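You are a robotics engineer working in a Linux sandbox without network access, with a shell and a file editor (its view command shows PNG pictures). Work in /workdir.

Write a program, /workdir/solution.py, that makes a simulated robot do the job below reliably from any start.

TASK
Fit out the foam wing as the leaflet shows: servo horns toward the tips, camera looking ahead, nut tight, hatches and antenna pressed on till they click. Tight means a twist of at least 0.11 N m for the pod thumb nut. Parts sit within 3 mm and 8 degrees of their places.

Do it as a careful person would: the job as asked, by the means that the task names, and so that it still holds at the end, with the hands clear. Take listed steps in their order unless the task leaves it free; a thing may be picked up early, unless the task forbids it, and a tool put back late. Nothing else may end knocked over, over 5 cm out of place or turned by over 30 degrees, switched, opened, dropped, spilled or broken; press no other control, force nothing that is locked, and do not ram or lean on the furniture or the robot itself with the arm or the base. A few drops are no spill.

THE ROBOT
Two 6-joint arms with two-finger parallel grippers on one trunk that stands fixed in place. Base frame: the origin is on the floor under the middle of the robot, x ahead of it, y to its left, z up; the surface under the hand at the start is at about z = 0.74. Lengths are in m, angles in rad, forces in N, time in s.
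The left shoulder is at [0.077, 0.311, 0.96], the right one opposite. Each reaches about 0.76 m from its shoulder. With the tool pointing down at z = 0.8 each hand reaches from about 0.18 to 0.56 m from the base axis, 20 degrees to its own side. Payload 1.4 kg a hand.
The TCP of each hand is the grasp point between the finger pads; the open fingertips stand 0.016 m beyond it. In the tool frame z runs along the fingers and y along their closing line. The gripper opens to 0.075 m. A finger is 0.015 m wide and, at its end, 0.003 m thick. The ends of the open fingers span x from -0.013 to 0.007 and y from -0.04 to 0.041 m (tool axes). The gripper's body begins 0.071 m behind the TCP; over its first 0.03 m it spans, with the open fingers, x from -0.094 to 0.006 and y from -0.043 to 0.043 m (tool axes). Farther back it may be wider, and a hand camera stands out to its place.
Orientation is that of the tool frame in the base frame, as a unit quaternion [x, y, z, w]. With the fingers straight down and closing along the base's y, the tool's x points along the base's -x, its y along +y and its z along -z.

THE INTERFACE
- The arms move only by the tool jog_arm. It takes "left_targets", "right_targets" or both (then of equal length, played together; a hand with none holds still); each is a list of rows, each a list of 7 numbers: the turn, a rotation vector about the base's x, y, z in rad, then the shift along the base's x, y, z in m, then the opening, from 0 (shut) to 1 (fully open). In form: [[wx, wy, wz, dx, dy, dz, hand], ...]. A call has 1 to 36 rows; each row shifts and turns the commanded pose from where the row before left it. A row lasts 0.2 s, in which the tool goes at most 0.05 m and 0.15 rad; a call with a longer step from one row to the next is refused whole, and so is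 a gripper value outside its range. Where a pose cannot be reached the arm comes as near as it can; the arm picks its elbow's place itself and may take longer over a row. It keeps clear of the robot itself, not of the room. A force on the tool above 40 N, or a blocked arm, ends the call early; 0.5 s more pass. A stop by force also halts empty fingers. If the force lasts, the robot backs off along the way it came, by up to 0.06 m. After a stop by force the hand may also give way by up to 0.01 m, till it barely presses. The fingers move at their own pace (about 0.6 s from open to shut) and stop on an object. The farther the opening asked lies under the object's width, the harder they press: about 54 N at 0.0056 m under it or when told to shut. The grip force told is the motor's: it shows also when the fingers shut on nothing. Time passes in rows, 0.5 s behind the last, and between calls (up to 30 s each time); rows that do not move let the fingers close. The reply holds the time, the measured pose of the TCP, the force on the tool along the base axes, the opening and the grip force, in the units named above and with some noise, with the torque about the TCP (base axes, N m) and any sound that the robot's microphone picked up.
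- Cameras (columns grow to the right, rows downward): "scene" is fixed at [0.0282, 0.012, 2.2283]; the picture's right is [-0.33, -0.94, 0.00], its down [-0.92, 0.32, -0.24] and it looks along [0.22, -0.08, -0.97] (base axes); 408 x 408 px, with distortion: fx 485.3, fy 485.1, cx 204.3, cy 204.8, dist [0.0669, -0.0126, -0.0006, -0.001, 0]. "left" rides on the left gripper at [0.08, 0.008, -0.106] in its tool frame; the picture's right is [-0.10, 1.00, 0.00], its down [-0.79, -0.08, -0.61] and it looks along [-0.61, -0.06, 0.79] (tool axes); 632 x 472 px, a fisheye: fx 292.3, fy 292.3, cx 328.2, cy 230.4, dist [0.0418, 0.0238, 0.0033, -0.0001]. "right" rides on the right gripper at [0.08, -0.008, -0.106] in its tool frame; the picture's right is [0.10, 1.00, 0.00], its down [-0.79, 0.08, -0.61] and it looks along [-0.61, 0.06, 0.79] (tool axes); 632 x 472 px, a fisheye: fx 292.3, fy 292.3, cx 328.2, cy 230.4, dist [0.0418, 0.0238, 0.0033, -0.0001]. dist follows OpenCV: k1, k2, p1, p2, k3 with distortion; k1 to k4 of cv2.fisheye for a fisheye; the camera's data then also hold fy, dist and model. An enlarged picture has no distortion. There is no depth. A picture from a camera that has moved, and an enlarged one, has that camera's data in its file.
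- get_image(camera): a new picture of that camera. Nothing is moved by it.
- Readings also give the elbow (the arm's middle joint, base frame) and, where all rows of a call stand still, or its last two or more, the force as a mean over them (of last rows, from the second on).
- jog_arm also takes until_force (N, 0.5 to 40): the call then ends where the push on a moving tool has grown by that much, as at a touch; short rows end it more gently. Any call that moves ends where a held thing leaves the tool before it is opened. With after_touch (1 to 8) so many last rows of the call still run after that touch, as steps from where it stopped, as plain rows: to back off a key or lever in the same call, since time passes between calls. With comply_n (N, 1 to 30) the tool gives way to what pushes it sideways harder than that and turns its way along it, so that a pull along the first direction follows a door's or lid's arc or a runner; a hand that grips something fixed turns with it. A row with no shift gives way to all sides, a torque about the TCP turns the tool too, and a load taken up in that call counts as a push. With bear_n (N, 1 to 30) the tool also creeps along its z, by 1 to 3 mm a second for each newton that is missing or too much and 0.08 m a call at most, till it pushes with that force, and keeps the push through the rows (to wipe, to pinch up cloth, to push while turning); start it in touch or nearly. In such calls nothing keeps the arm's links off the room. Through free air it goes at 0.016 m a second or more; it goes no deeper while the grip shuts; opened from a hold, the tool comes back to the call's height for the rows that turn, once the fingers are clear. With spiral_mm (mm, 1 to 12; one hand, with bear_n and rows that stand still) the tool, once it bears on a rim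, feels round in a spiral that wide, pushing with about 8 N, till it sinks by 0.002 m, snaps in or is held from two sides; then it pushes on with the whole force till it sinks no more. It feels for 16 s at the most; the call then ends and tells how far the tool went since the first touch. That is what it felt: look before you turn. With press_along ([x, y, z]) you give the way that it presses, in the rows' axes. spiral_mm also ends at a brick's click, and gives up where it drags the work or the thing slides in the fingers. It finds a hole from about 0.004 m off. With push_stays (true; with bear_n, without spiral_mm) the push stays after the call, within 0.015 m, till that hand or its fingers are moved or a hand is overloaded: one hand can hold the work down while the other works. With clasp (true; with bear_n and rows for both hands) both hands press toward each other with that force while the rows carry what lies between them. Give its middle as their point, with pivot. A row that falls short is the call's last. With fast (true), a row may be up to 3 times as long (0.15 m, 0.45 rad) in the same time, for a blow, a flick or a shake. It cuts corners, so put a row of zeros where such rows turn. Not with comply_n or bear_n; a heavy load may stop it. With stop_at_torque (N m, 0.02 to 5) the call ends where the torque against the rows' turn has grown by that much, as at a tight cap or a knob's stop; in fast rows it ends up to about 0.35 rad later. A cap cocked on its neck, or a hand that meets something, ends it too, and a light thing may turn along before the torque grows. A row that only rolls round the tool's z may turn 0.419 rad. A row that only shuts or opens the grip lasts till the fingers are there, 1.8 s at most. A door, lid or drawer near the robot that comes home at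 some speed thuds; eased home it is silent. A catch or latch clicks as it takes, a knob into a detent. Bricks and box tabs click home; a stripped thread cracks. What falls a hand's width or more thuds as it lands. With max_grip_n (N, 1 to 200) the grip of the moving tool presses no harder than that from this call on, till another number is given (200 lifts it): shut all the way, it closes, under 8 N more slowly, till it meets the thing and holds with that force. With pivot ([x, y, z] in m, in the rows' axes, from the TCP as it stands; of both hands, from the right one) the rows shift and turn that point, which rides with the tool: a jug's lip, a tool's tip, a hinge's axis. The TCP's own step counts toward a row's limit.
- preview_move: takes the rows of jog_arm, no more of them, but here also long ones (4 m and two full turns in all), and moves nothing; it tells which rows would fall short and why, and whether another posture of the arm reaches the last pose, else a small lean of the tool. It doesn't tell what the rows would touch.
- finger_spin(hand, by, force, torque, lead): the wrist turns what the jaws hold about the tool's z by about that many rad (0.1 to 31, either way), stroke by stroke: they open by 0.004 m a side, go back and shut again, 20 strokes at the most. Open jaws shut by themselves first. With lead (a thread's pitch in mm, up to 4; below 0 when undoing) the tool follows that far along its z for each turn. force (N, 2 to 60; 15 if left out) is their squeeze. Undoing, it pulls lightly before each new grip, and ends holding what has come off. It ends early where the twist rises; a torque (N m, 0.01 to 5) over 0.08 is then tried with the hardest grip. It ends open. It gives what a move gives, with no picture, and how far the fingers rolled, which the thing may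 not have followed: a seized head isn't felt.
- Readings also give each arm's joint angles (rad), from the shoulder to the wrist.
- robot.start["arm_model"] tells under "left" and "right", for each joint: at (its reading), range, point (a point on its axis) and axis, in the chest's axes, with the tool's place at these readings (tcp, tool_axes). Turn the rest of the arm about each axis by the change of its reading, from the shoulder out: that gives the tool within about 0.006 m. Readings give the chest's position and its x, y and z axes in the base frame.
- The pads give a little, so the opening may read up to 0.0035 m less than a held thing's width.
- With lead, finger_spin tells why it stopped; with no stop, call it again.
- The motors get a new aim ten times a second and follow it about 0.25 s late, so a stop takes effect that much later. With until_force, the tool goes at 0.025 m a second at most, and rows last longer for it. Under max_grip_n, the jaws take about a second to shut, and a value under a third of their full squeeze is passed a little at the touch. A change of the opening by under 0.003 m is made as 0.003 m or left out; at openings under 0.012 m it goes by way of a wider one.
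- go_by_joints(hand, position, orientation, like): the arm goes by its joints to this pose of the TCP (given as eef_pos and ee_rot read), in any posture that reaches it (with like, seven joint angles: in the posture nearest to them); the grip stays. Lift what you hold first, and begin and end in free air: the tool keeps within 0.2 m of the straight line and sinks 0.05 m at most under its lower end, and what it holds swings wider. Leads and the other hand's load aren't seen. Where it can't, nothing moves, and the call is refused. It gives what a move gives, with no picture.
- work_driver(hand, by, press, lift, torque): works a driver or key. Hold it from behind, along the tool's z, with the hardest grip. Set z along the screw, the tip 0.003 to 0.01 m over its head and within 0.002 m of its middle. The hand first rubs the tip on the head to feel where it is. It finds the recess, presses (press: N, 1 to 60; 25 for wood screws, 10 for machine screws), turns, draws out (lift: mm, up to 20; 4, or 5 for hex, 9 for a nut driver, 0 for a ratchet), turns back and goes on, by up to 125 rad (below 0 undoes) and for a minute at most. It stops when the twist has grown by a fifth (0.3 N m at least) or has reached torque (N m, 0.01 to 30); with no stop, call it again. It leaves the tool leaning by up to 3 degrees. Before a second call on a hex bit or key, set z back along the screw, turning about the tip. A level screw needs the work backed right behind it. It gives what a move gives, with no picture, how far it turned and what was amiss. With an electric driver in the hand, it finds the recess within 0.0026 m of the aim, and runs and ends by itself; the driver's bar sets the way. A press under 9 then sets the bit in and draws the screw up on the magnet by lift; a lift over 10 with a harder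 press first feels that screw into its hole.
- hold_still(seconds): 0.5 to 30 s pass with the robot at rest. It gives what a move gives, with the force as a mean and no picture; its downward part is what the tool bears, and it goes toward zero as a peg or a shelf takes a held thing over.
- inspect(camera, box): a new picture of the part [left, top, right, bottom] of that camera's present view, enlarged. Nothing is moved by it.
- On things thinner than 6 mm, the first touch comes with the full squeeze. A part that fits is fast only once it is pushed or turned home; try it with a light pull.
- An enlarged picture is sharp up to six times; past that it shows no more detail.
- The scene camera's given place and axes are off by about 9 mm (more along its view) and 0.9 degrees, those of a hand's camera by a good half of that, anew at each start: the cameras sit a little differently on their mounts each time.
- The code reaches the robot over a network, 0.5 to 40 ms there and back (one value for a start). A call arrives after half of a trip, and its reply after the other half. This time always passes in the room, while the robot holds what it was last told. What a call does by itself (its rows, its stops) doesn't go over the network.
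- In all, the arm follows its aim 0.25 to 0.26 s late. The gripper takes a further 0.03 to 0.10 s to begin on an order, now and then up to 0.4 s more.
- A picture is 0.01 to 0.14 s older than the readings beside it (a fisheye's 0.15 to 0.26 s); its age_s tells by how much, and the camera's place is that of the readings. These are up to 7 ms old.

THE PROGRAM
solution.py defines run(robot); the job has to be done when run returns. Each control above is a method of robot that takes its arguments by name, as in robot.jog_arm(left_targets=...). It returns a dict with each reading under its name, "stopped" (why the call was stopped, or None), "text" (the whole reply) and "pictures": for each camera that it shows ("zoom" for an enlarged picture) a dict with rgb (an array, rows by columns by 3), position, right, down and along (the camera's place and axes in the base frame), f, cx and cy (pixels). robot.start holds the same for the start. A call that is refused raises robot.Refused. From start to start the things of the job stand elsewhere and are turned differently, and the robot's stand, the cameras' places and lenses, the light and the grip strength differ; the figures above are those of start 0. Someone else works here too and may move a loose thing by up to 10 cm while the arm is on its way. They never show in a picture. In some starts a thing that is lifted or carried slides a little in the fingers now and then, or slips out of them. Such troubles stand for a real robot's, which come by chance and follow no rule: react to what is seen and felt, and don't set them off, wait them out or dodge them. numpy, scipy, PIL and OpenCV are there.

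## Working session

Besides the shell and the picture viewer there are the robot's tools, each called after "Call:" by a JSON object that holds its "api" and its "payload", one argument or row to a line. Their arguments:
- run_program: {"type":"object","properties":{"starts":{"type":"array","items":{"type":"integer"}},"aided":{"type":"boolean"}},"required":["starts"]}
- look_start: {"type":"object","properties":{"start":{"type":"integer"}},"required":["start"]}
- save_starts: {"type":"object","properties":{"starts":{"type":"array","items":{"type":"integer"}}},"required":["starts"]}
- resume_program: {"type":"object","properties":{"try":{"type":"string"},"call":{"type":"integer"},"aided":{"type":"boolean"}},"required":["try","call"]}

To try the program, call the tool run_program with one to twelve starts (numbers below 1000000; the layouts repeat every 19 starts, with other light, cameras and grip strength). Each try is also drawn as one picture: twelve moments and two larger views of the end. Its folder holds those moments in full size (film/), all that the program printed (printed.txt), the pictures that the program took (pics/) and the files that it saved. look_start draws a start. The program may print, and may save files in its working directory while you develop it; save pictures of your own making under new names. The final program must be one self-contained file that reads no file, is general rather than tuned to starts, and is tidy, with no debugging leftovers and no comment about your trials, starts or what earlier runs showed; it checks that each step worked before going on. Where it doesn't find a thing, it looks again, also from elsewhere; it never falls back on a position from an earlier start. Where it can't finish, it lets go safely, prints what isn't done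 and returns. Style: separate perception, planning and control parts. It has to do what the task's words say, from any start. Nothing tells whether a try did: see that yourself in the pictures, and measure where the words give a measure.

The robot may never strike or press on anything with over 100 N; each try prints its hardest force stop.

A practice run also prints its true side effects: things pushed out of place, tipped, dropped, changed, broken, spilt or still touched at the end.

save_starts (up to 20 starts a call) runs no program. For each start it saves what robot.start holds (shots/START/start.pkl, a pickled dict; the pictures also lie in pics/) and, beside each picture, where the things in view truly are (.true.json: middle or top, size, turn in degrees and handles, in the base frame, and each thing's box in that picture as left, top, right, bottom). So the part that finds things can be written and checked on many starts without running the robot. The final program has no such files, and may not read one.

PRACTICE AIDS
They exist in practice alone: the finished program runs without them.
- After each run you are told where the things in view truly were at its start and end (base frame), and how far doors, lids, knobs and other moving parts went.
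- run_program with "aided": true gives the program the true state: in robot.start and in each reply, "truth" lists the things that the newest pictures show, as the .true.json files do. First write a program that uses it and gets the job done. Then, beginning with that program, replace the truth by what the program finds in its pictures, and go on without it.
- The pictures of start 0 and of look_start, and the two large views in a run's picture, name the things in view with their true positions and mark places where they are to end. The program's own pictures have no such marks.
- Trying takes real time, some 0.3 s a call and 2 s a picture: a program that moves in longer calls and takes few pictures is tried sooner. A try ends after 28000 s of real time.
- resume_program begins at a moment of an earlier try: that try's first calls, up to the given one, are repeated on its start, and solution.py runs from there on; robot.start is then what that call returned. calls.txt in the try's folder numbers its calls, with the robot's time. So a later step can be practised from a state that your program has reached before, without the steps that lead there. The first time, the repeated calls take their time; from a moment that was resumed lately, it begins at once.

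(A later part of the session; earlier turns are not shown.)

```bash
cd /workdir; cat src/g_scene.py src/h_arm.py
```

```text
# ======================================================================================
# Perception: what is known of the scene
# ======================================================================================


@dataclass(eq=False)
class Part:
    name: str                   # of its kind
    bearer: str = None          # "table", "wing" or a hand; None while it has not been found
    frame: np.ndarray = None    # its pose in the base frame, or in the frame of the wing or the hand
    score: float = 0.0          # how well it has been seen where it lies
    seat: Seat = None           # where it has been fitted

    @property
    def kind(self):
        return KINDS[self.name]


def camera_pose(shot):
    left, _, right = np.linalg.svd(np.array([shot["right"], shot["down"], shot["along"]], float).T)
    return pose(np.array(shot["position"]) * 1000, left @ right)


def tool_pose(reply, hand):
    return pose(np.array(reply[f"{hand}_eef_pos"]) * 1000, Rotation.from_quat(reply[f"{hand}_ee_rot"]).as_matrix())


class Scene:
    """Where the wing, the trays, the leaflet and the parts are."""

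    def __init__(self, calibration, nominal_mounts):
        self.calibration, self.nominal_mounts = calibration, nominal_mounts
        self.parts = [Part(seat.kind) for seat in SEATS]
        self.balance = {}
        self.leaflet = None
        self.wing_seen = False      # whether the latest view bore out the wing's place

    @property
    def wing(self):
        return self.calibration.place("wing")

    def where(self, part, wing=None):
        return part.frame if part.bearer == "table" else (self.wing if wing is None else wing) @ part.frame

    def load(self, hand):
        return next((part for part in self.parts if part.bearer == hand), None)

    def lying(self, *left_out, wing=None):
        """The (shape, pose) of the parts that lie about or sit in the wing."""
        return [(part.kind.shape, self.where(part, wing)) for part in self.parts
                if part.bearer in ("table", "wing") and part not in left_out]

    def trays(self):
        return [(tray, self.calibration.place(tray.name)) for tray in TRAYS.values() if tray.name in self.calibration.known]

    def furniture(self, wing=None):
        """The (shape, pose) of all that is not a part."""
        things = [(SHELF, np.eye(4))] + [(tray.body, frame) for tray, frame in self.trays()]
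        things += [(WING_BODY, self.wing if wing is None else wing)] if "wing" in self.calibration.known else []
        return things + ([(LEAFLET, self.leaflet)] if self.leaflet is not None else [])

    def floor(self, point):
        """The height of what a part near this point would lie on."""
        for _, frame in self.trays():
            if np.all(np.abs(apply(inv(frame), point)[:2]) < TRAY.high[:2]):
                return TABLE + TRAY_FLOOR
        above = apply(inv(self.wing), (*point[:2], TABLE + 100))
        return TABLE + 100 - min(WING_BODY.entries(above, -Z[None]).min(), 100)

    def blockers(self, point, radius, *left_out):
        return [(shape, frame, 1) for shape, frame in self.lying(*left_out)
                if np.linalg.norm(apply(frame, shape.middle) - point) < radius + shape.extent]

    def observe(self, hand, shots, opening):
        """Makes a view of a hand's pictures and corrects the calibration by the wing and the trays in it."""
        read = camera_pose(shots[-1]) @ inv(self.nominal_mounts[hand])
        self.calibration.travel(hand, read)
        blockers = [(fingers(round(opening)), inv(self.calibration.mounts[hand]), 1)]
        view = View([Picture(shot, self.balance.get(hand, (1, 1, 1))) for shot in shots],
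                    self.calibration.camera(hand, read), blockers, hand, read)
        if part := self.load(hand):
            self.follow_load(view, part)
        self.wing_seen = "wing" in self.calibration.known and self.register(view, "wing", WING)
        for tray, _ in self.trays():
            self.register(view, tray.name, TRAY)
        return view

    def register(self, view, name, shape):
        """Fits the wing or a tray where it is thought to be; tells whether it is there."""
        frame = self.calibration.place(name)
        doubt = 4 * self.calibration.doubt(view.hand, view.read, frame, name) + spread(1, 0.3)
        error = math.sqrt(np.trace(doubt[:3, :3]) + np.trace(doubt[3:, 3:]) * 100 ** 2)
        reaches = [reach for reach in (12, 6) if reach < 1.5 * error] + [3, 1.5, 1]
        fit = view.fit(shape, frame, doubt, reaches, self.blockers(frame[:3, 3], shape.extent))
        if fit.seen < 120 or fit.support < 0.55:
            return False
        self.calibration.learn(view.hand, view.read, name, inv(view.camera) @ fit.frame, fit.information)
        view.camera = self.calibration.camera(view.hand, view.read)
        return True

    def find_anew(self, view, name, side=0):
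        """Searches a view for the wing, or for a tray on one side of it, without regard to where it was."""
        shape = WING if name == "wing" else TRAY
        frame, _ = search_wing(view) if name == "wing" else search_tray(view, self.wing, side)
        fit = view.fit(shape, frame, spread(12, 3), (12, 6, 3, 1.5), self.blockers(frame[:3, 3], shape.extent))
        if fit.seen < 500 or fit.support < 0.6:
            return False
        self.calibration.put(name, fit.frame)
        self.calibration.learn(view.hand, view.read, name, inv(view.camera) @ fit.frame, fit.information)
        view.camera = self.calibration.camera(view.hand, view.read)
        return True

    def follow_load(self, view, part):
        """Measures how a hand holds its part.  The pads leave it little freedom across them."""
        mount = self.calibration.mount(view.hand)
        carry = adjoint(inv(part.frame) @ shift(0, 0, TIP - 4))
        fits = [fit_shape(view.pictures, part.kind.shape, inv(mount) @ part.frame,
                          carry @ spread((slide, 0.7, slide), (1.2, swing, 1.2)) @ carry.T, reaches, view.blockers)
                for slide, swing, reaches in ((1.5, 3, (2.5, 1.2, 0.7)), (5, 12, (7, 4, 2.5, 1.2, 0.7)))]
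        fit = fits[1] if fits[1].support > fits[0].support + 0.04 else fits[0]
        part.score = fit.support
        if fit.support > 0.4:
            part.frame = mount @ fit.frame
        view.blockers.append((part.kind.shape, inv(mount) @ part.frame, 1.5))

    def refit(self, view, part, slide=3, spin=4):
        """Fits a lying part where it is thought to be; tells whether it is there."""
        frame, kind = self.where(part), part.kind
        fit = view.fit(kind.shape, frame, resting_doubt(kind, frame, slide, spin, 1.5, 1.5), (2 * slide, slide, 1.5, 0.8),
                       self.blockers(frame[:3, 3], 80, part))
        if fit.support < 0.55 or fit.seen < 25 or colour_score(view, kind, fit.frame) < 0.15:
            return False
        part.frame = fit.frame if part.bearer == "table" else inv(self.wing) @ fit.frame
        return True

    def take_in(self, part, score, frame):
        if score > max(LIKELY, part.score):
            part.bearer, part.frame, part.score = "table", frame, score

    def search(self, view, parts, around):
        """Looks for parts in a view: in the trays' holders first, then wherever their colours show,
        beginning near the point `around`."""
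        for tray, place in self.trays():
            for name, frame in tray.holders:
                part = min((part for part in parts if part.name == name), key=lambda part: part.score, default=None)
                if part and all(gap(other, place @ frame)[0] > 12 for _, other in self.lying()):
                    score, found = settle_on_edges(view, part.kind, place @ frame, self.blockers(place[:3, 3], 200))
                    if gap(found, place @ frame)[0] < 6:
                        self.take_in(part, score + 0.15, found)
        grid = table_grid(TABLE + 14, 2.0)
        features, shown = top_view(view, TABLE + 14, 2.0)
        shown &= table_outline((features, shown))
        favour = 1 / (1 + (np.linalg.norm(grid[..., :2] - around[:2], axis=-1) / 220) ** 4)
        for part in sorted(parts, key=lambda part: part.kind.colour in ("black", "white", "gold")):
            if part.score > SURE:
                continue
            rest = view.behind(self.lying(*[other for other in self.parts if other.score < SURE and not other.seat])
                               + ([(LEAFLET, self.leaflet)] if self.leaflet is not None else []))
            lookalikes = rest.behind(self.lookalikes(part.kind.colour))
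            top = features, shown & lookalikes.unblocked(apply(inv(view.camera), grid))
            for spot in colour_spots(top, 2.0, part.kind, favour, 4):
                point = np.r_[spot, TABLE + 14]
                self.take_in(part, *identify(rest, part.kind, point, self.floor(point)))
                if part.score > SURE:
                    break

    def lookalikes(self, colour):
        """The (shape, pose) of the furniture that shows this colour itself."""
        labels = [(TRAY_LABEL, frame) for _, frame in self.trays()] if colour == "white" else []
        return labels + ([(WING_BODY, self.wing)] if colour in ("white", "black", "orange") else [])


# ======================================================================================
# Planning: what an arm can reach and what it would touch
# ======================================================================================

DOWNWARD = pose(rotation=np.diag([-1.0, 1, -1]))


class Kinematics:
    """An arm with a turning base, three pitch joints in one plane, a side tilt and a roll.
    The methods also take stacks of poses or of joint angles."""

    def __init__(self, model, chest):
        moving = [0, 1, 3, 4, 5, 6]
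        points = (np.array(model["point"])[moving] + chest) * 1000
        axes, at = np.array(model["axis"])[moving], np.array(model["at"])[moving]
        tcp = (np.array(model["tcp"]) + chest) * 1000
        self.base = np.r_[points[0, :2], points[1, 2]]
        self.shoulder = np.linalg.norm(points[1] - self.base)
        upper, fore = points[2] - points[1], points[3] - points[2]
        self.upper, self.fore = np.linalg.norm(upper), np.linalg.norm(fore)
        self.wrist = np.linalg.norm(np.cross(points[4] - points[3], axes[4]))
        centre = points[5] + (points[4] - points[5]) @ axes[5] * axes[5]
        self.centre = np.array(model["tool_axes"]) @ (centre - tcp)      # where tilt and roll axes meet
        self.elbow_offset = at[2] - np.arccos(unit(upper) @ unit(fore))
        self.limits = np.array(model["range"])[moving]
        self.limits[0], self.limits[2, 0] = (-2.4, 2.4), self.elbow_offset + 0.2

    def angles(self, tool):
        """The joint angles for a pose.  Where that is too far away, the elbow is straight."""
        centre = tool[..., :3, 3] + tool[..., :3, :3] @ self.centre - self.base
        yaw = np.arctan2(centre[..., 1], centre[..., 0])
        out, side = level_axes(yaw)
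        pitch = np.arctan2(dot(tool[..., :3, 2], out), tool[..., 2, 2]) % (2 * np.pi)
        radial = dot(centre, out) - self.shoulder - self.wrist * np.sin(pitch)
        height = centre[..., 2] - self.wrist * np.cos(pitch)
        cosine = (radial ** 2 + height ** 2 - self.upper ** 2 - self.fore ** 2) / (2 * self.upper * self.fore)
        bend = np.arccos(np.clip(cosine, -1, 1))
        lift = np.arctan2(radial, height) - np.arctan2(self.fore * np.sin(bend), self.upper + self.fore * np.cos(bend))
        elbow, tilt_axis = bend + self.elbow_offset, leaning(out, pitch + np.pi / 2)
        return np.stack([yaw, lift, elbow, pitch - lift - elbow, np.arccos(np.clip(dot(tool[..., :3, 2], side), -1, 1)),
                         -np.arctan2(dot(tool[..., :3, 1], tilt_axis), dot(tool[..., :3, 0], tilt_axis))], -1)

    def margin(self, angles):
        return np.minimum(angles - self.limits[:, 0], self.limits[:, 1] - angles).min(-1)

    def joints(self, angles):
        """A point on each joint's axis, and the axes."""
        yaw, lift, bend, wrist, tilt, _ = np.moveaxis(angles, -1, 0)
        out, side = level_axes(yaw)
        pitch = lift + bend + wrist
        shoulder = self.base + self.shoulder * out
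        elbow = shoulder + self.upper * leaning(out, lift)
        wrist = elbow + self.fore * leaning(out, lift + bend - self.elbow_offset)
        centre = wrist + self.wrist * leaning(out, pitch)
        roll_axis = np.sin(tilt)[..., None] * leaning(out, pitch) + np.cos(tilt)[..., None] * side
        return (np.stack([self.base + 0 * out, shoulder, elbow, wrist, centre, centre], -2),
                np.stack([Z + 0 * out, side, side, side, leaning(out, pitch + np.pi / 2), roll_axis], -2))

    def tool(self, angles):
        points, axes = self.joints(angles)
        z, roll = axes[..., 5, :], angles[..., 5:]
        x = np.cos(roll) * axes[..., 4, :] + np.sin(roll) * np.cross(z, axes[..., 4, :])
        result = np.zeros(angles.shape[:-1] + (4, 4)) + np.eye(4)
        result[..., :3, :3] = np.stack([x, np.cross(z, x), z], -1)
        result[..., :3, 3] = points[..., 5, :] - result[..., :3, :3] @ self.centre
        return result

    def screws(self, tool):
        """One column for each joint: the small step in the base frame that a turn of it makes."""
        points, axes = self.joints(self.angles(tool))
        return np.vstack([np.cross(points, axes).T, axes.T])

    def links(self, tool):
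        """Centres of spheres of LINK_RADIUS that cover the forearm and the wrist."""
        points, _ = self.joints(self.angles(tool))
        return np.array([[1, 0, 0], [0.75, 0.25, 0], [0.5, 0.5, 0], [0.25, 0.75, 0], [0, 1, 0], [0, 0, 1]]) @ points[..., 2:5, :]


def level_axes(yaw):
    cosine, sine = np.cos(yaw), np.sin(yaw)
    return np.stack([cosine, sine, 0 * yaw], -1), np.stack([-sine, cosine, 0 * yaw], -1)


def leaning(out, angle):
    """The direction that leans from upright toward `out` by an angle."""
    return np.sin(angle)[..., None] * out + np.cos(angle)[..., None] * Z


LINK_RADIUS = 48.0


@functools.lru_cache(maxsize=64)
def hand_spheres(opening):
    """Rows of (x, y, z, radius) in the tool's frame that cover the fingers, the gripper and its camera."""
    sections, rows = np.array(FINGER_SECTIONS)[::-1].T, []
    for z in (16, 14.5, 12, 9, 5, 0, -5, -12, -20, -30, -42, -55):
        back, inner, outer = (np.interp(z, sections[0], column) for column in sections[1:])
        for x in np.linspace(back, 4 if z == TIP else 5.6, math.ceil((5.6 - back) / (3.5 if z >= 5 else 9)) + 1):
            rows += [(x, sign * (opening / 2 + y), z, 0) for y in (inner, outer) for sign in (1, -1)]
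    rows += [(x, y, -82, 22) for x in (-78, -44, -10) for y in (-44, -15, 15, 44)]
    rows += [(-44, 0, z, 42) for z in (-125, -160)] + [(88, 0, -116, 30), (45, 0, -128, 22), (10, 0, -135, 22)]
    return np.array(rows)


def carried(tools, points):
    """Points of the tool's frame in the base frame, for a stack of poses."""
    return points @ np.swapaxes(tools[..., :3, :3], -1, -2) + tools[..., None, :3, 3]


def arm_obstacles(kinematics, tool, opening):
    """An arm as a list of (shape, pose)."""
    return [(fingers(round(opening)), tool), (HAND_BACK, tool)] + [(LINK, shift(*centre)) for centre in kinematics.links(tool)]


HAND_BACK = Shape([box(-82, -6, -38, 38, -200, -101, "black"), box(-6, 112, -24, 24, -150, -92, "black")], spacing=1000)
LINK = Shape([lathe([(28, -46), (48, -20), (48, 20), (28, 46)], "black", sides=8)], spacing=1000)


class Obstacles:
    """The table and some shapes on or over it."""

    def __init__(self, things):
        self.things = list(things)

    def plus(self, things):
        return Obstacles(self.things + list(things))

    def room(self, centres, radii, enough):
        """For each set of spheres in a stack, the least gap to anything, up to `enough`."""
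        points, radii = centres.reshape(-1, 3), np.broadcast_to(radii, centres.shape[:-1]).ravel()
        room = np.minimum(points[:, 2] - radii - TABLE, enough)
        low, high = points - (radii + enough)[:, None], points + (radii + enough)[:, None]
        lowest, highest = low.min(0), high.max(0)
        for shape, frame in self.things:
            corners = apply(frame, shape.corners)
            if np.any(corners.min(0) > highest) or np.any(corners.max(0) < lowest):
                continue
            near = np.flatnonzero(low[:, 2] < corners[:, 2].max())
            near = near[np.all((low[near] < corners.max(0)) & (high[near] > corners.min(0)), 1)]
            local = apply(inv(frame), points[near])
            for solid in shape.solids:
                outside = np.maximum(solid.low - local, local - solid.high).max(1)
                close = np.flatnonzero(outside - radii[near] < room[near])
                distance = np.maximum((local[close] @ solid.normals.T - solid.offsets).max(1), outside[close])
                room[near[close]] = np.minimum(room[near[close]], distance - radii[near[close]])
        return room.reshape(centres.shape[:-1]).min(-1)

    def room_for_arm(self, kinematics, tools, opening, enough, load=None):
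        """The same for an arm in a stack of poses; `load` is the (shape, pose in the tool) of what it holds."""
        spheres = hand_spheres(round(opening, 1))
        if load:
            spheres = np.vstack([spheres, np.pad(apply(load[1], load[0].skin), ((0, 0), (0, 1)))])
        centres = np.concatenate([carried(tools, spheres[:, :3]), kinematics.links(tools)], -2)
        return self.room(centres, np.r_[spheres[:, 3], [LINK_RADIUS] * 6], enough)
```

```bash
cd /workdir; cat src/i_plan.py
```

```text
# ======================================================================================
# Planning: grasps, ways to bring a part to its seat, routes and viewpoints
# ======================================================================================

RAISES = np.array([0, 4, 9, 16, 26, 40.0])      # heights over a grasp at which the hand must be free
LEAST_ROOM = 1.2
CRUISE_ROOM = 25.0
LEAST_MARGIN = 0.07


@dataclass
class Grasps:
    """Poses of the tool in a part's frame that share their orientation, each with a cost."""
    tools: np.ndarray
    costs: np.ndarray
    width: float


def grasps_toward(kind, grip, closing, approach):
    """Grasps of a pair of faces from one direction, at several places and depths."""
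    rotation = np.array([np.cross(closing, approach), closing, approach]).T
    size = np.array(grip.high, float) - grip.low
    narrow = np.sort(np.delete(size, grip.axis))[0]
    spans = [[low + length / 2] if axis == grip.axis else np.arange(low + 0.25, low + length, 0.5)
             for axis, (low, length) in enumerate(zip(grip.low, size))]
    face = np.stack(np.meshgrid(*spans), -1).reshape(-1, 3) @ rotation
    sections, spare = np.array(FINGER_SECTIONS)[::-1].T, max(np.ptp(face[:, 0]) - 11, 0) / 2
    tools, costs = [], []
    for aside in np.linspace(-spare, spare, 2 * min(math.ceil(spare / 4), 3) + 1) + face[:, 0].mean():
        x = face[:, 0] - aside - 1
        first = face[np.abs(x + 1) < 4, 2].min()
        for bite in (3, 4.5, 6, 8, 11, 15):
            z = face[:, 2] - first - bite + TIP
            held = face[(z < TIP) & (z > -5) & (x < 5) & (x > np.interp(z, sections[0], sections[1]))]
            depth = min(len(held) / 4 / min(narrow, 12), bite)
            if depth > 2.4:
                lever = np.linalg.norm((held.mean(0) - kind.centre @ rotation)[::2])
                tools.append(pose(rotation @ (aside + 1, face[0, 1], first + bite - TIP), rotation))
                costs.append(0.6 * (5 / depth) ** 2 + lever / kind.shape.extent * 0.5)
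    free = kind.shape.clearance(carried(np.array(tools), hand_spheres(size[grip.axis] + 1)[:, :3]).reshape(-1, 3))
    free = (free.reshape(len(tools), -1) - hand_spheres(0)[:, 3]).min(1) > 0
    order = [number for number in np.argsort(costs) if free[number]]
    return Grasps(np.array(tools)[order], np.array(costs)[order], size[grip.axis]) if order else None


@functools.lru_cache(maxsize=None)
def grasp_families(name):
    """All grasps of a kind of part, less those that only repeat another one by its symmetry."""
    kind, families = KINDS[name], []
    for grip, sign, angle in itertools.product(kind.grips, (1, -1), np.arange(24) * 15 * DEG):
        closing = sign * np.eye(3)[grip.axis]
        approach = turn(closing, angle)[:3, :3] @ np.roll(closing, 1)
        repeats = any(np.allclose((symmetry @ family.tools[0])[:3, 1:3].T, (closing, approach), atol=0.01)
                      for symmetry in kind.symmetries[1:] for family in families)
        if not repeats and (family := grasps_toward(kind, grip, closing, approach)):
            families.append(family)
    return families


def raised(tools, heights, way=Z):
    """The poses moved along a direction by each of the heights; this adds an axis to the stack."""
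    result = np.repeat(tools[..., None, :, :], len(heights), -3)
    result[..., :3, 3] += np.outer(heights, way)
    return result


def way_out(tool):
    """The steepest direction in which open fingers slide off a part."""
    return unit(Z - tool[2, 1] * tool[:3, 1])


@dataclass
class Hold:
    """How a hand takes or leaves a part at one place."""
    hand: str
    frame: np.ndarray       # the part's pose
    symmetry: np.ndarray    # the turn of the part that the grasp refers to
    grasp: np.ndarray
    width: float
    opening: float
    short: float = 0.0      # how far over its pose the part is let go

    @property
    def tool(self):
        return shift(0, 0, self.short) @ self.frame @ self.symmetry @ self.grasp


@dataclass
class Carry:
    """One way of a part: to its seat, to a stop on the table, or into the other hand."""
    cost: float = np.inf
    take: Hold = None
    leave: Hold = None
    goal: str = "seat"


class Site:
    """Rates the grasps with which a hand can take or leave a part in a given pose."""

    def __init__(self, calibration, hand, name, frame, obstacles, taking, spare=0.0):
        self.calibration, self.hand, self.frame = calibration, hand, frame
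        self.obstacles, self.taking, self.spare = obstacles, taking, spare
        self.kind, self.families, self.rated = KINDS[name], grasp_families(name), {}
        frames = frame @ np.array(self.kind.symmetries)
        self.bounds = self.reach_cost(frames[:, None] @ np.array([family.tools[0] for family in self.families]), 0.1)
        self.bound = self.bounds.min(0)

    def reach_cost(self, tools, leniency=0.0):
        margin = self.calibration.margin(self.hand, raised(tools, RAISES[[0, -1]])).min(-1) + leniency
        tilt, skew_grip = np.arccos(np.clip(-tools[..., 2, 2], -1, 1)), np.abs(tools[..., 2, 1])
        cost = 0.8 * (tilt / (45 * DEG)) ** 2 + 4 * np.maximum(0.3 - margin, 0) + 2 * skew_grip
        return np.where((margin > LEAST_MARGIN) & (skew_grip < 0.6) & (tilt < 80 * DEG), cost, np.inf)

    def options(self, width):
        """The (opening, height of letting go, cost) to choose from."""
        if self.taking:
            return [(max(width + 2 * slack, 12), 0, 0) for slack in (4.5, 2.8)]
        return [(max(width + 4, 12), short, 0.12 * short) for short in np.linspace(0, self.spare, 1 + math.ceil(self.spare / 1.8))]

    def rate(self, number):
        """For each grasp of a family its cost here and the hold that has this cost."""
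        if number not in self.rated:
            family = self.families[number]
            costs, holds = np.full(len(family.tools), np.inf), [None] * len(family.tools)
            for index in np.argsort(self.bounds[:, number])[:8]:
                if self.bounds[index, number] + 0.3 >= costs.min():
                    break
                symmetry = self.kind.symmetries[index]
                for opening, short, extra in self.options(family.width):
                    tools = shift(0, 0, short) @ self.frame @ symmetry @ family.tools
                    cost = self.reach_cost(tools) + extra
                    cost[cost < costs] += self.room_cost(tools[cost < costs], opening, family.width)
                    for better in np.flatnonzero(cost < costs):
                        costs[better] = cost[better]
                        holds[better] = Hold(self.hand, self.frame, symmetry, family.tools[better], family.width, opening, short)
            self.rated[number] = costs, holds
        return self.rated[number]

    def room_cost(self, tools, opening, width):
        if not len(tools):
            return 0
        kinematics = self.calibration.kinematics[self.hand]
        room = self.obstacles.room_for_arm(kinematics, tools, opening, 4)
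        if (free := room > LEAST_ROOM).any():
            sweep = raised(tools[free], RAISES[1:], way_out(tools[0]))
            room[free] = np.minimum(room[free], self.obstacles.room_for_arm(kinematics, sweep, opening, 4).min(-1))
        room = np.minimum(room, (opening - width) / 2) if self.taking else room
        return np.where(room > LEAST_ROOM, (4 - room) ** 2 / 7, np.inf)

    def least(self, number):
        return (self.rate(number)[0] + self.families[number].costs).min()


def best_carry(source, target, limit=np.inf):
    """The cheapest carry from one site to another that costs less than `limit`."""
    best = Carry(limit)
    bounds = source.bound + target.bound + [family.costs[0] for family in source.families]
    for number in np.argsort(bounds):
        if bounds[number] >= best.cost:
            break
        if source.least(number) + target.bound[number] < best.cost:
            (take_costs, takes), (leave_costs, leaves) = source.rate(number), target.rate(number)
            costs = take_costs + leave_costs + source.families[number].costs
            if costs.min() < best.cost:
                best = Carry(costs.min(), takes[costs.argmin()], leaves[costs.argmin()])
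    return best if best.take else Carry()


def cheapest(carries):
    return min(carries, key=lambda carry: carry.cost, default=Carry())


class Planner:
    """Chooses hands, grasps, stops and routes for the scene as it is known."""
    DETOUR = 2.5        # what setting a part down or handing it over costs

    def __init__(self, scene):
        self.scene, self.calibration = scene, scene.calibration

    def obstacles(self, *left_out):
        return Obstacles(self.scene.furniture() + self.scene.lying(*left_out))

    def seat_sites(self, part, seat, wing=None):
        """The sites of a seat for both hands, with the wing where it is or in the given pose."""
        wing = self.scene.wing if wing is None else wing
        obstacles = Obstacles(self.scene.furniture(wing) + self.scene.lying(part, wing=wing))
        return {hand: Site(self.calibration, hand, part.name, wing @ seat.frame, obstacles, False, seat.spare) for hand in HANDS}

    def plan(self, part, seat):
        """The first carry of the cheapest way to bring a lying part to its seat."""
        obstacles = self.obstacles(part)
        sources = {hand: Site(self.calibration, hand, part.name, self.scene.where(part), obstacles, True) for hand in HANDS}
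        targets = self.seat_sites(part, seat)
        best = cheapest(best_carry(sources[hand], targets[hand]) for hand in HANDS)
        if best.cost > 2 * self.DETOUR:
            detour = self.by_way_of_table if part.kind.stands else self.by_way_of_hand
            best = cheapest([best, detour(part, sources, targets, best.cost - self.DETOUR)])
        return best

    def free_spots(self, part, obstacles):
        """Places on the table between the things, where both arms reach well."""
        corners = np.vstack([apply(frame, shape.corners) for shape, frame in self.scene.furniture() if shape is not SHELF])
        hull = ConvexHull(corners[corners[:, 2] < TABLE + 30, :2]).equations
        spots = table_grid(TABLE + 0.0, 15).reshape(-1, 3)
        spots = spots[(spots[:, :2] @ hull[:, :2].T + hull[:, 2]).max(1) < 10]
        radius = np.linalg.norm((part.kind.shape.corners - part.kind.spot)[:, :2], axis=1).max() + 12
        rings = np.vstack([circle(0, 0, 6, share * radius, 16) for share in (0.3, 0.65, 1)])
        spots = spots[obstacles.room(spots[:, None] + rings, 0, 5) > 4.9]
        reach = np.max([np.linalg.norm(spots - kinematics.base, axis=1) for kinematics in self.calibration.kinematics.values()], 0)
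        chosen = []
        for spot in spots[np.argsort(reach + 3 * np.maximum(270 - spots[:, 0], 0))]:
            if len(chosen) < 8 and all(np.linalg.norm(spot - other) > 55 for other in chosen):
                chosen.append(spot)
        return chosen

    def by_way_of_table(self, part, sources, targets, limit):
        """A carry to a stop on the table from which one more carry leads to the seat."""
        kind, obstacles, stops = part.kind, self.obstacles(part), []
        least = {site: np.array([site.least(number) if bound < 6 else np.inf for number, bound in enumerate(site.bound)])
                 for site in (*sources.values(), *targets.values())}
        for spot, down in itertools.product(self.free_spots(part, obstacles), kind.rests):
            for angle in np.arange(0, 360 / (kind.turns if abs(down[2]) > 0.99 else 1), 22.5) * DEG:
                frame = kind.resting(down, angle, *spot)
                sites = {hand: Site(self.calibration, hand, part.name, frame, obstacles, False) for hand in HANDS}
                bound = sum(min((least[ends[hand]] + sites[hand].bound).min() for hand in HANDS) for ends in (sources, targets))
                stops.append((bound + (0 if down[2] < -0.99 else 0.5), sites))
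        best = Carry(limit)
        for bound, sites in sorted(stops, key=lambda stop: stop[0])[:25]:
            if bound + 0.4 >= best.cost:
                break
            first = cheapest(best_carry(sources[hand], sites[hand]) for hand in HANDS)
            second = cheapest(best_carry(Site(self.calibration, hand, part.name, sites[hand].frame, obstacles, True), targets[hand],
                                         best.cost - first.cost) for hand in HANDS if first.take)
            if first.cost + second.cost < best.cost:
                best = Carry(first.cost + second.cost, first.take, first.leave, "table")
        return Carry(best.cost + self.DETOUR, best.take, best.leave, "table") if best.take else Carry()

    def by_way_of_hand(self, part, sources, targets, limit):
        return Carry()

    def route(self, hand, start, goal, opening, others):
        """Poses that lead a hand and its load from start to goal clear of everything, or None."""
        kinematics, part = self.calibration.kinematics[hand], self.scene.load(hand)
        obstacles, load = self.obstacles().plus(others), part and (part.kind.shape, part.frame)
        ends = kinematics.angles(np.array([start, goal]))
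        choices = [ends[:0]]
        for level in (TABLE + 110, TABLE + 160, TABLE + 220):
            lifted = np.array([shift(0, 0, max(level - end[2, 3], 0)) @ end for end in (start, goal)])
            choices.append(np.clip(kinematics.angles(lifted), *(kinematics.limits + (0.08, -0.08)).T))
        hub = kinematics.angles(shift(*kinematics.base + (340, 0, 0)) @ DOWNWARD)
        hubs = np.where([True, False, False, False, False, True], ends, hub)
        choices += [np.array([choices[2][0], *hubs, choices[2][1]]), hubs]
        best = (-np.inf, None)
        for vias in choices:
            corners = np.vstack([ends[0], vias, ends[1]])
            angles = np.vstack([corners[:1]] + [np.linspace(a, b, math.ceil(np.abs(b - a).max() / 0.05) + 1)[1:]
                                                for a, b in zip(corners, corners[1:])])
            tools = kinematics.tool(angles)
            room = obstacles.room_for_arm(kinematics, tools, opening, CRUISE_ROOM, load)
            along = np.r_[0, np.cumsum(np.linalg.norm(np.diff(tools[:, :3, 3], axis=0), axis=1))]
            needed = np.minimum(min(room[0], 0.6 * room[0]) + 0.15 * along, 0.6 * room[-1] + 0.15 * (along[-1] - along))
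            spare = (room - np.minimum(needed, CRUISE_ROOM - 1)).min()
            if spare >= 0:
                return np.array([*tools[1:-1], goal])
            if room.min() >= min(room[0], room[-1], 6) and spare > best[0]:
                best = spare, np.array([*tools[1:-1], goal])
        return best[1]

    def viewpoint(self, hand, target, distance, others, used=()):
        """A pose from which the hand's camera sees a point from above, unlike the views used so far."""
        kinematics, mount = self.calibration.kinematics[hand], self.calibration.mounts[hand]
        bearing = math.atan2(*(target - kinematics.base)[1::-1])
        tools, costs = [], []
        for swing, pitch, slant in itertools.product(np.arange(-100, 101, 25), (-40, -20, 0, 15), (20, 40)):
            rotation = (turn(Z, bearing + swing * DEG) @ turn(Y, pitch * DEG) @ DOWNWARD)[:3, :3]
            sight = rotation @ (-math.sin(slant * DEG), 0, math.cos(slant * DEG))
            tools.append(pose(target - distance * sight - rotation @ mount[:3, 3], rotation))
            alike = max((math.exp(-(np.linalg.norm(sight - other) / 0.45) ** 2) for other in used), default=0)
            costs.append(4 * (1 + sight[2]) + abs(swing) / 250 + abs(pitch) / 100 + 3 * alike)
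        tools, part = np.array(tools), self.scene.load(hand)
        room = self.obstacles().plus(others).room_for_arm(kinematics, tools, FULL_OPENING, CRUISE_ROOM,
                                                          part and (part.kind.shape, part.frame))
        costs = np.where((self.calibration.margin(hand, tools) > 0.1) & (room >= CRUISE_ROOM), costs, np.inf)
        return tools[costs.argmin()] if np.isfinite(costs.min()) else None

    def parking(self, hand):
        """Where a hand waits, out of the other's way."""
        return shift(*self.calibration.kinematics[hand].base) @ turn(Z, SIDE[hand] * 45 * DEG) @ shift(290, 0, 0) @ DOWNWARD
```

```bash
cd /workdir; cat src/j_arm.py src/k_job.py lib/devrun.py
```

```text
# ======================================================================================
# Control: the arms and their cameras
# ======================================================================================


class Trouble(Exception):
    """A step did not work as planned."""


class Rig:
    """The robot, with what is known of it and of the scene."""

    def __init__(self, robot):
        self.robot, self.reply = robot, robot.start
        chest = np.array(robot.start["chest position"])
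        kinematics = {hand: Kinematics(robot.start["arm_model"][hand], chest) for hand in HANDS}
        mounts = {hand: inv(tool_pose(robot.start, hand)) @ camera_pose(robot.start["pictures"][hand]) for hand in HANDS}
        self.calibration = Calibration(kinematics, dict(mounts), ["wing"] + [tray.name for tray in TRAYS.values()])
        self.scene = Scene(self.calibration, mounts)
        self.planner = Planner(self.scene)
        self.arms = {hand: Arm(self, hand, Picture(robot.start["pictures"][hand])) for hand in HANDS}

    def call(self, control, **arguments):
        try:
            reply = getattr(self.robot, control)(**arguments)
        except self.robot.Refused as refusal:
            raise Trouble(f"{control} was refused: {refusal}") from refusal
        if "left_eef_pos" in reply:
            self.reply = reply
        return reply


class Arm:
    """One arm.  Poses are true ones; the calibration turns them into what the motors read."""
    ROW_SHIFT, ROW_TURN, MOST_ROWS = 45.0, 0.14, 36

    def __init__(self, rig, hand, lens):
        self.rig, self.hand, self.lens = rig, hand, lens
        self.opening = FULL_OPENING     # as last asked for

    @property
    def other(self):
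        return next(arm for arm in self.rig.arms.values() if arm is not self)

    @property
    def read(self):
        return tool_pose(self.rig.reply, self.hand)

    @property
    def tool(self):
        return self.rig.calibration.tool(self.hand, self.read)

    @property
    def width(self):
        return 1000 * self.rig.reply[f"{self.hand}_gripper_width"]

    @property
    def force(self):
        return np.array(self.rig.reply[f"{self.hand}_contact_force"])

    def as_obstacles(self):
        part = self.rig.scene.load(self.hand)
        load = [(part.kind.shape, self.tool @ part.frame)] if part else []
        return arm_obstacles(self.rig.calibration.kinematics[self.hand], self.tool, self.width) + load

    def jog(self, steps, **options):
        """Sends steps (shift, rotation vector) as rows; tells why they were stopped, if they were."""
        rows = [[*map(float, step[3:]), *(float(value) / 1000 for value in step[:3]), self.opening / FULL_OPENING] for step in steps]
        for first in range(0, len(rows), self.MOST_ROWS):
            reply = self.rig.call("jog_arm", **{f"{self.hand}_targets": rows[first:first + self.MOST_ROWS]}, **options)
            if reply["stopped"]:
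                return reply["stopped"]
        return None

    def steps_through(self, tools, stride=ROW_SHIFT):
        """Even steps from where the arm is through a list of poses."""
        reads = np.array([self.read, *self.rig.calibration.reading(self.hand, np.array(tools))])
        turns = Rotation.from_matrix(reads[:, :3, :3])
        effort = np.maximum(np.linalg.norm(np.diff(reads[:, :3, 3], axis=0), axis=1) / stride,
                            (turns[1:] * turns[:-1].inv()).magnitude() / self.ROW_TURN)
        along = np.r_[0, np.cumsum(effort + 1e-6)]
        marks = np.linspace(0, along[-1], math.ceil(along[-1]) + 1)
        places, turns = np.c_[[np.interp(marks, along, column) for column in reads[:, :3, 3].T]].T, Slerp(along, turns)(marks)
        return np.c_[np.diff(places, axis=0), (turns[1:] * turns[:-1].inv()).as_rotvec()]

    def move(self, *tools, stride=ROW_SHIFT, **options):
        return self.jog(self.steps_through(tools, stride), **options)

    def settle(self, tool, tolerance, tries=3):
        """Corrects the arm's place until the fingertips are within a tolerance of where they should be."""
        for _ in range(tries):
            distance, angle = gap(self.tool @ shift(0, 0, TIP), tool @ shift(0, 0, TIP))
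            if distance < tolerance and angle < 0.02 * tolerance:
                break
            self.move(tool)

    def travel(self, goal):
        """Goes to a pose by a route that is clear of everything."""
        if max(gap(self.tool, goal) * np.array([1, 100])) < 4:
            return
        route = self.rig.planner.route(self.hand, self.tool, goal, max(self.width, self.opening), self.other.as_obstacles())
        if route is None:
            raise Trouble(f"there is no free way for the {self.hand} arm")
        stopped = self.move(*route)
        if stopped or max(gap(self.tool, goal) * np.array([1, 100])) > 25:
            raise Trouble(f"the {self.hand} arm did not arrive: {stopped or 'it fell short'}")

    def park(self):
        self.travel(self.rig.planner.parking(self.hand))

    def set_opening(self, opening, **options):
        self.opening = float(np.clip(opening, 0, FULL_OPENING))
        self.jog([np.zeros(6)], **options)

    def shoot(self, *focuses):
        """A picture, and an enlarged one of each (point, radius)."""
        time.sleep(0.35)        # pictures are older than the readings
        shots = [self.rig.call("get_image", camera=self.hand)["pictures"][self.hand]]
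        back = inv(self.rig.calibration.camera(self.hand, self.read))
        for point, radius in focuses:
            local = apply(back, point)
            if self.lens.holds(local):
                half = int(np.clip(radius / self.lens.pixel_size(local), 53, 200))
                centre = np.clip(self.lens.project(local), half, self.lens.size - half).astype(int)
                box = [*(centre - half).tolist(), *(centre + half).tolist()]
                shots.insert(0, self.rig.call("inspect", camera=self.hand, box=box)["pictures"]["zoom"])
        return shots

    def look(self, *focuses):
        return self.rig.scene.observe(self.hand, self.shoot(*focuses), self.width)

    def look_at(self, point, distance, focuses, used=()):
        """Goes to where the camera sees a point well and looks; gives None if there is no such place."""
        for farther in (1, 1.25, 1.6):
            tool = self.rig.planner.viewpoint(self.hand, point, distance * farther, self.other.as_obstacles(), used)
            if tool is not None:
                self.travel(tool)
                return self.look(*focuses)
        return None


# ======================================================================================
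# Control: the job
# ======================================================================================


def focus_on(kind, frame, border=12):
    return apply(frame, kind.shape.middle), kind.shape.extent + border


class Job:
    def __init__(self, rig):
        self.rig, self.arms, self.scene, self.planner = rig, rig.arms, rig.scene, rig.planner

    # ---- finding things

    def survey(self):
        """Calibrates both hands and finds the wing, the leaflet, the trays and the parts."""
        self.arms["right"].park()
        for arm in self.arms.values():
            arm.other.park()
            self.calibrate(arm)
            self.survey_tray(arm)

    def calibrate(self, arm):
        scene, calibration, hand = self.scene, self.rig.calibration, arm.hand
        for y, swing in ((60, 10), (-60, 25), (160, -10), (160, 35)):
            arm.travel(shift(290, SIDE[hand] * y, 960) @ turn(Z, -SIDE[hand] * swing * DEG) @ DOWNWARD)
            shots = arm.shoot((apply(arm.tool, (-10, 0, 0)), 55))
            calibration.mounts[hand], support = fit_mount([Picture(shot) for shot in shots], scene.nominal_mounts[hand], round(arm.width))
            view = scene.observe(hand, shots, arm.width)
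            if support > 0.5 and (scene.wing_seen or scene.find_anew(view, "wing")):
                scene.balance[hand] = foam_balance(view, scene.wing)
                if scene.leaflet is None:
                    scene.leaflet, _ = search_leaflet(view, scene.wing)
                return
        raise Trouble(f"the {hand} camera does not find the wing")

    def survey_tray(self, arm):
        scene, name, used = self.scene, TRAYS[arm.hand].name, []
        centre = apply(scene.wing, (0, SIDE[arm.hand] * 340, 0))
        for _ in range(3):
            view = arm.look_at(centre, 310, [(centre + 75 * way * X, 110) for way in (-1, 1)], used)
            used.append(unit(centre - view.camera[:3, 3]))
            if name in self.rig.calibration.known or scene.find_anew(view, name, SIDE[arm.hand]):
                centre = self.rig.calibration.place(name)[:3, 3]
                parts = [part for part in scene.parts if part.kind.tray == arm.hand]
                scene.search(view, parts, centre)
                if all(part.score > LIKELY for part in parts):
                    return

    # ---- taking a part

    def choose(self, seat):
        """The part for a seat and its next carry."""
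        parts = [part for part in self.scene.parts if part.name == seat.kind and part.bearer == "table"]
        if not parts:
            raise Trouble(f"no {seat.kind} was found")
        carry, part = min(((self.planner.plan(part, seat), part) for part in parts), key=lambda pair: pair[0].cost)
        if not carry.take:
            raise Trouble(f"there is no way to bring the {seat.kind} to its place")
        return part, carry

    def take(self, part, hold):
        """Looks at a part from close by and picks it up; tells whether it still lay as planned."""
        arm, planned = self.arms[hold.hand], hold.frame
        arm.other.park()
        arm.opening = hold.opening
        arm.travel(shift(*35 * way_out(hold.tool)) @ hold.tool @ shift(0, 0, -20))
        view = arm.look(focus_on(part.kind, planned))
        if not self.scene.refit(view, part, 4, 5):
            raise Trouble(f"the {part.name} is not where it was")
        hold.frame = self.scene.where(part)
        if max(gap(hold.frame, planned) * np.array([1, 60])) > 9:
            return False
        arm.move(shift(*14 * way_out(hold.tool)) @ hold.tool, stride=20)
        arm.move(hold.tool, stride=8)
        arm.settle(hold.tool, 1.5, 2)
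        arm.set_opening(0)
        if not -4 < arm.width - hold.width < 2:
            raise Trouble(f"the fingers did not close on the {part.name}")
        planned, found = inv(hold.symmetry @ hold.grasp), inv(arm.tool) @ hold.frame
        slip = as_step(found @ inv(planned)) * (1, 0, 1, 0, 1, 0)
        part.bearer, part.frame = hold.hand, from_step(slip) @ planned
        arm.move(shift(0, 0, 40) @ arm.tool, stride=15)
        return True

    # ---- leaving a part

    def hover(self, arm, part, frame, height):
        """The tool's pose that holds the part at a height over a pose."""
        return shift(0, 0, height) @ frame @ inv(part.frame)

    def offset(self, arm, part, frame):
        """How the held part lies relative to a pose, as a step in that pose's axes."""
        return as_step(inv(frame) @ arm.tool @ part.frame)

    def insert(self, part, seat, hold, spin):
        arm = self.arms[hold.hand]

        def target():
            return self.scene.wing @ seat.frame @ spin

        arm.travel(self.hover(arm, part, target(), seat.rim + 25))
        for attempt in range(8):
            if attempt == 0:
                arm.look(focus_on(part.kind, arm.tool @ part.frame))
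            arm.move(self.hover(arm, part, target(), seat.rim + 4), stride=10)
            arm.look(focus_on(part.kind, arm.tool @ part.frame))
            for _ in range(4):
                if np.linalg.norm(self.offset(arm, part, target())[:2]) < 0.5:
                    break
                arm.move(self.hover(arm, part, target(), seat.rim + 3))
            arm.move(self.hover(arm, part, target(), hold.short - 1), stride=3)
            arm.look(focus_on(part.kind, arm.tool @ part.frame))
            if abs(self.offset(arm, part, target())[2]) < seat.rim - 2.5:
                break
            self.rig.calibration.loosen("wing", 1, 0.3)
            arm.move(shift(0, 0, 8) @ arm.tool, stride=4)
        arm.set_opening(hold.opening)
        part.bearer, part.frame, part.seat = "wing", seat.frame @ spin, seat
        self.rig.calibration.loosen("wing", 2, 0.6)
        arm.move(shift(*45 * way_out(arm.tool)) @ arm.tool, stride=15)
        view = arm.look(focus_on(part.kind, target()))
        self.scene.refit(view, part)

    def set_down(self, part, hold):
        arm = self.arms[hold.hand]
        arm.travel(self.hover(arm, part, hold.frame, 30))
        arm.look(focus_on(part.kind, arm.tool @ part.frame))
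        arm.move(self.hover(arm, part, hold.frame, 6), stride=10)
        arm.move(self.hover(arm, part, hold.frame, -1.5), stride=3)
        arm.set_opening(hold.opening + 3)
        part.bearer, part.frame = "table", hold.frame
        arm.move(shift(*45 * way_out(arm.tool)) @ arm.tool, stride=15)

    def fit(self, seat):
        for _ in range(6):
            part, carry = self.choose(seat)
            if not self.take(part, carry.take):
                continue
            spin = carry.leave.symmetry @ inv(carry.take.symmetry)
            if carry.goal == "table":
                carry.leave.frame = carry.leave.frame @ spin
                self.set_down(part, carry.leave)
            else:
                self.insert(part, seat, carry.leave, spin)
                return


def run(robot):
    job = Job(Rig(robot))
    job.survey()
    for seat in SEATS:
        job.fit(seat)
"""development wrapper: logging, annotated pictures, checkpoints"""
import core, os, traceback, glob, resource
from cal import *
from core import Rig, Arm, Job
T0=time.time(); ST=dict(calls=0,t=0,n=0,rig=None,verbose=True)
def log(*a):
    with open('log.txt','a') as f: print(f"[{ST['calls']} {ST['t']:.0f}s]",*a,file=f)
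def guarded(fn):
    def run(robot):
        try: fn(robot)
        except Exception: log(traceback.format_exc()); print('CRASH',traceback.format_exc()[-300:])
    return run
def f6(s): return '('+' '.join(f'{x:.1f}' for x in s[:3])+' | '+' '.join(f'{x/DEG:.1f}' for x in s[3:])+')'
def f3(s): return '('+' '.join(f'{x:.1f}' for x in s)+')'
def wrap_method(cls,name):
    def deco(fn):
        orig=getattr(cls,name); setattr(cls,name,lambda self,*a,**k:fn(orig,self,*a,**k))
    return deco
@wrap_method(Rig,'call')
def _(orig,rig,control,**k):
    ST['calls']+=1; r=orig(rig,control,**k)
    if 't' in r: ST['t']=r['t']
    if 'truth' in r: ST['truth']=r['truth']
    if control not in('get_image','inspect'):
        h=k.get('hand') or ('left' if 'left_targets' in k else 'right'); a=rig.arms[h]; rows=np.array(k.get(h+'_targets',[[0]*7]))
        extra=[l for l in r['text'].split('\n') if not l.startswith(('left_','right_','t:','chest','truth')) and 'joints allow' not in l]
        p=rig.scene.load(h); rel=''
        if ST.get('seat') and 'wing' in rig.calibration.known and p: rel=' rel '+f6(as_step(inv(rig.scene.wing@ST['seat'].frame)@a.tool@p.frame@min(p.kind.symmetries,key=lambda s:gap(rig.scene.wing@ST['seat'].frame,a.tool@p.frame@s)[1])))
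        log(h[0].upper(),control[:6] if control!='jog_arm' else f'{len(rows)}r',f3(rows[:,3:6].sum(0)*1000),'->',f3(a.tool[:3,3]),'F',f3(a.force),f'w{a.width:.1f}'+rel,{x:y for x,y in k.items() if 'targets' not in x} or '',' '.join(extra)[:400])
    return r
def snapshot(view,scene,tag=''):
    items=[(WING,scene.wing)]*('wing' in scene.calibration.known)+[(TRAY,f) for _,f in scene.trays()]+scene.lying()
    items=[(s,inv(view.camera)@f) for s,f in items]; p=scene.load(view.hand); ims=[]
    for pic in view.pictures:
        im=draw(pic,items,1,view.blockers)
        own=[(b[0],b[1]) for b in view.blockers]
        im=draw(pic,own[:1],1,view.blockers[1:],im=im); im=draw(pic,own[1:],1,view.blockers[:1],im=im)
        ims.append(np.pad(im,((0,632-im.shape[0]),(0,632-im.shape[1]),(0,0))) if im.shape[0]<632 else im[:632,:632])
    os.makedirs('an',exist_ok=True); cv2.imwrite(f"an/{ST['calls']:04d}{tag}.jpg",np.hstack(ims)[...,::-1],[cv2.IMWRITE_JPEG_QUALITY,88])
@wrap_method(Scene,'observe')
def _(orig,scene,hand,shots,opening):
    p=scene.load(hand); before=p and p.frame; C=scene.calibration; read=camera_pose(shots[-1])@inv(scene.nominal_mounts[hand]); rel0=inv(scene.wing)@C.tool(hand,read)
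    os.makedirs('obs',exist_ok=True); pickle.dump((scene,hand,[{k:v for k,v in s.items() if k!='rgb'}|{'rgb':cv2.imencode('.png',s['rgb'])[1]} for s in shots],opening),open(f"obs/{ST['calls']:04d}.pkl",'wb'))
    v=orig(scene,hand,shots,opening); rel1=inv(scene.wing)@C.tool(hand,read); ST['view']=v
    log('look',hand[0].upper(),'wing' if scene.wing_seen else 'NO WING',f6(np.r_[rel1[:3,3]-rel0[:3,3],rotvec(rel1@inv(rel0))]),*(['load %.2f'%p.score,f6(as_step(p.frame@inv(before)))] if p else []))
    if ST['verbose']: snapshot(v,scene)
    return v
@wrap_method(Scene,'refit')
def _(orig,scene,view,part,*a,**k):
    b=scene.where(part); ok=orig(scene,view,part,*a,**k); log('refit',part.name,ok,f6(as_step(inv(b)@scene.where(part))),f3(scene.where(part)[:3,3]))
    if ST['verbose']: snapshot(view,scene)
    return ok
@wrap_method(Scene,'search')
def _(orig,scene,view,parts,*a,**k):
    t=time.time(); orig(scene,view,parts,*a,**k); log('search %.0fs'%(time.time()-t),' '.join(f"{p.name[:5]}:{p.score:.2f}"+('*' if p.bearer and p.frame[2,2]<0.95 else '') for p in parts)); snapshot(view,scene)
def tl(h): return '%s tilt %.0f head %.0f open %.0f short %.1f'%(h.hand,np.arccos(-h.tool[2,2])/DEG,heading(h.tool@inv(DOWNWARD))/DEG,h.opening,h.short)
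@wrap_method(Planner,'plan')
def _(orig,pl,part,seat,*a,**k):
    t=time.time(); c=orig(pl,part,seat,*a,**k)
    log('plan %.1fs'%(time.time()-t),seat.name,c.goal,'%.1f'%c.cost,*([tl(c.take),'>',tl(c.leave),'tip',f3(apply(c.take.grasp,(0,0,TIP))),'w',c.take.width] if c.take else [])); return c
def checkpoint(job,tag):
    rig=job.rig; robot,rig.robot=rig.robot,None; reply=rig.reply; rig.reply={k:v for k,v in reply.items() if k!='pictures'}
    os.makedirs('cp',exist_ok=True); pickle.dump(job,open(f"cp/{ST['calls']:04d}_{tag.replace(' ','_')}.pkl",'wb')); rig.robot=robot
    log('=====',tag,'real %.0fs cpu %.0fs mem %d'%(time.time()-T0,time.process_time(),resource.getrusage(0).ru_maxrss/1024))
@wrap_method(Job,'fit')
def _(orig,job,seat,*a,**k):
    checkpoint(job,seat.name); ST['seat']=seat; return orig(job,seat,*a,**k)
def resume(robot,path):
    job=pickle.load(open(path,'rb')); job.rig.robot=robot; ST['calls']=int(os.path.basename(path)[:4])
    if 'left_eef_pos' in robot.start: job.rig.reply=robot.start
    for p in job.scene.parts:
        if p.seat: p.seat=next(s for s in SEATS if s.name==p.seat.name)
    return job
def seat(name): return next(s for s in SEATS if s.name==name)
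```

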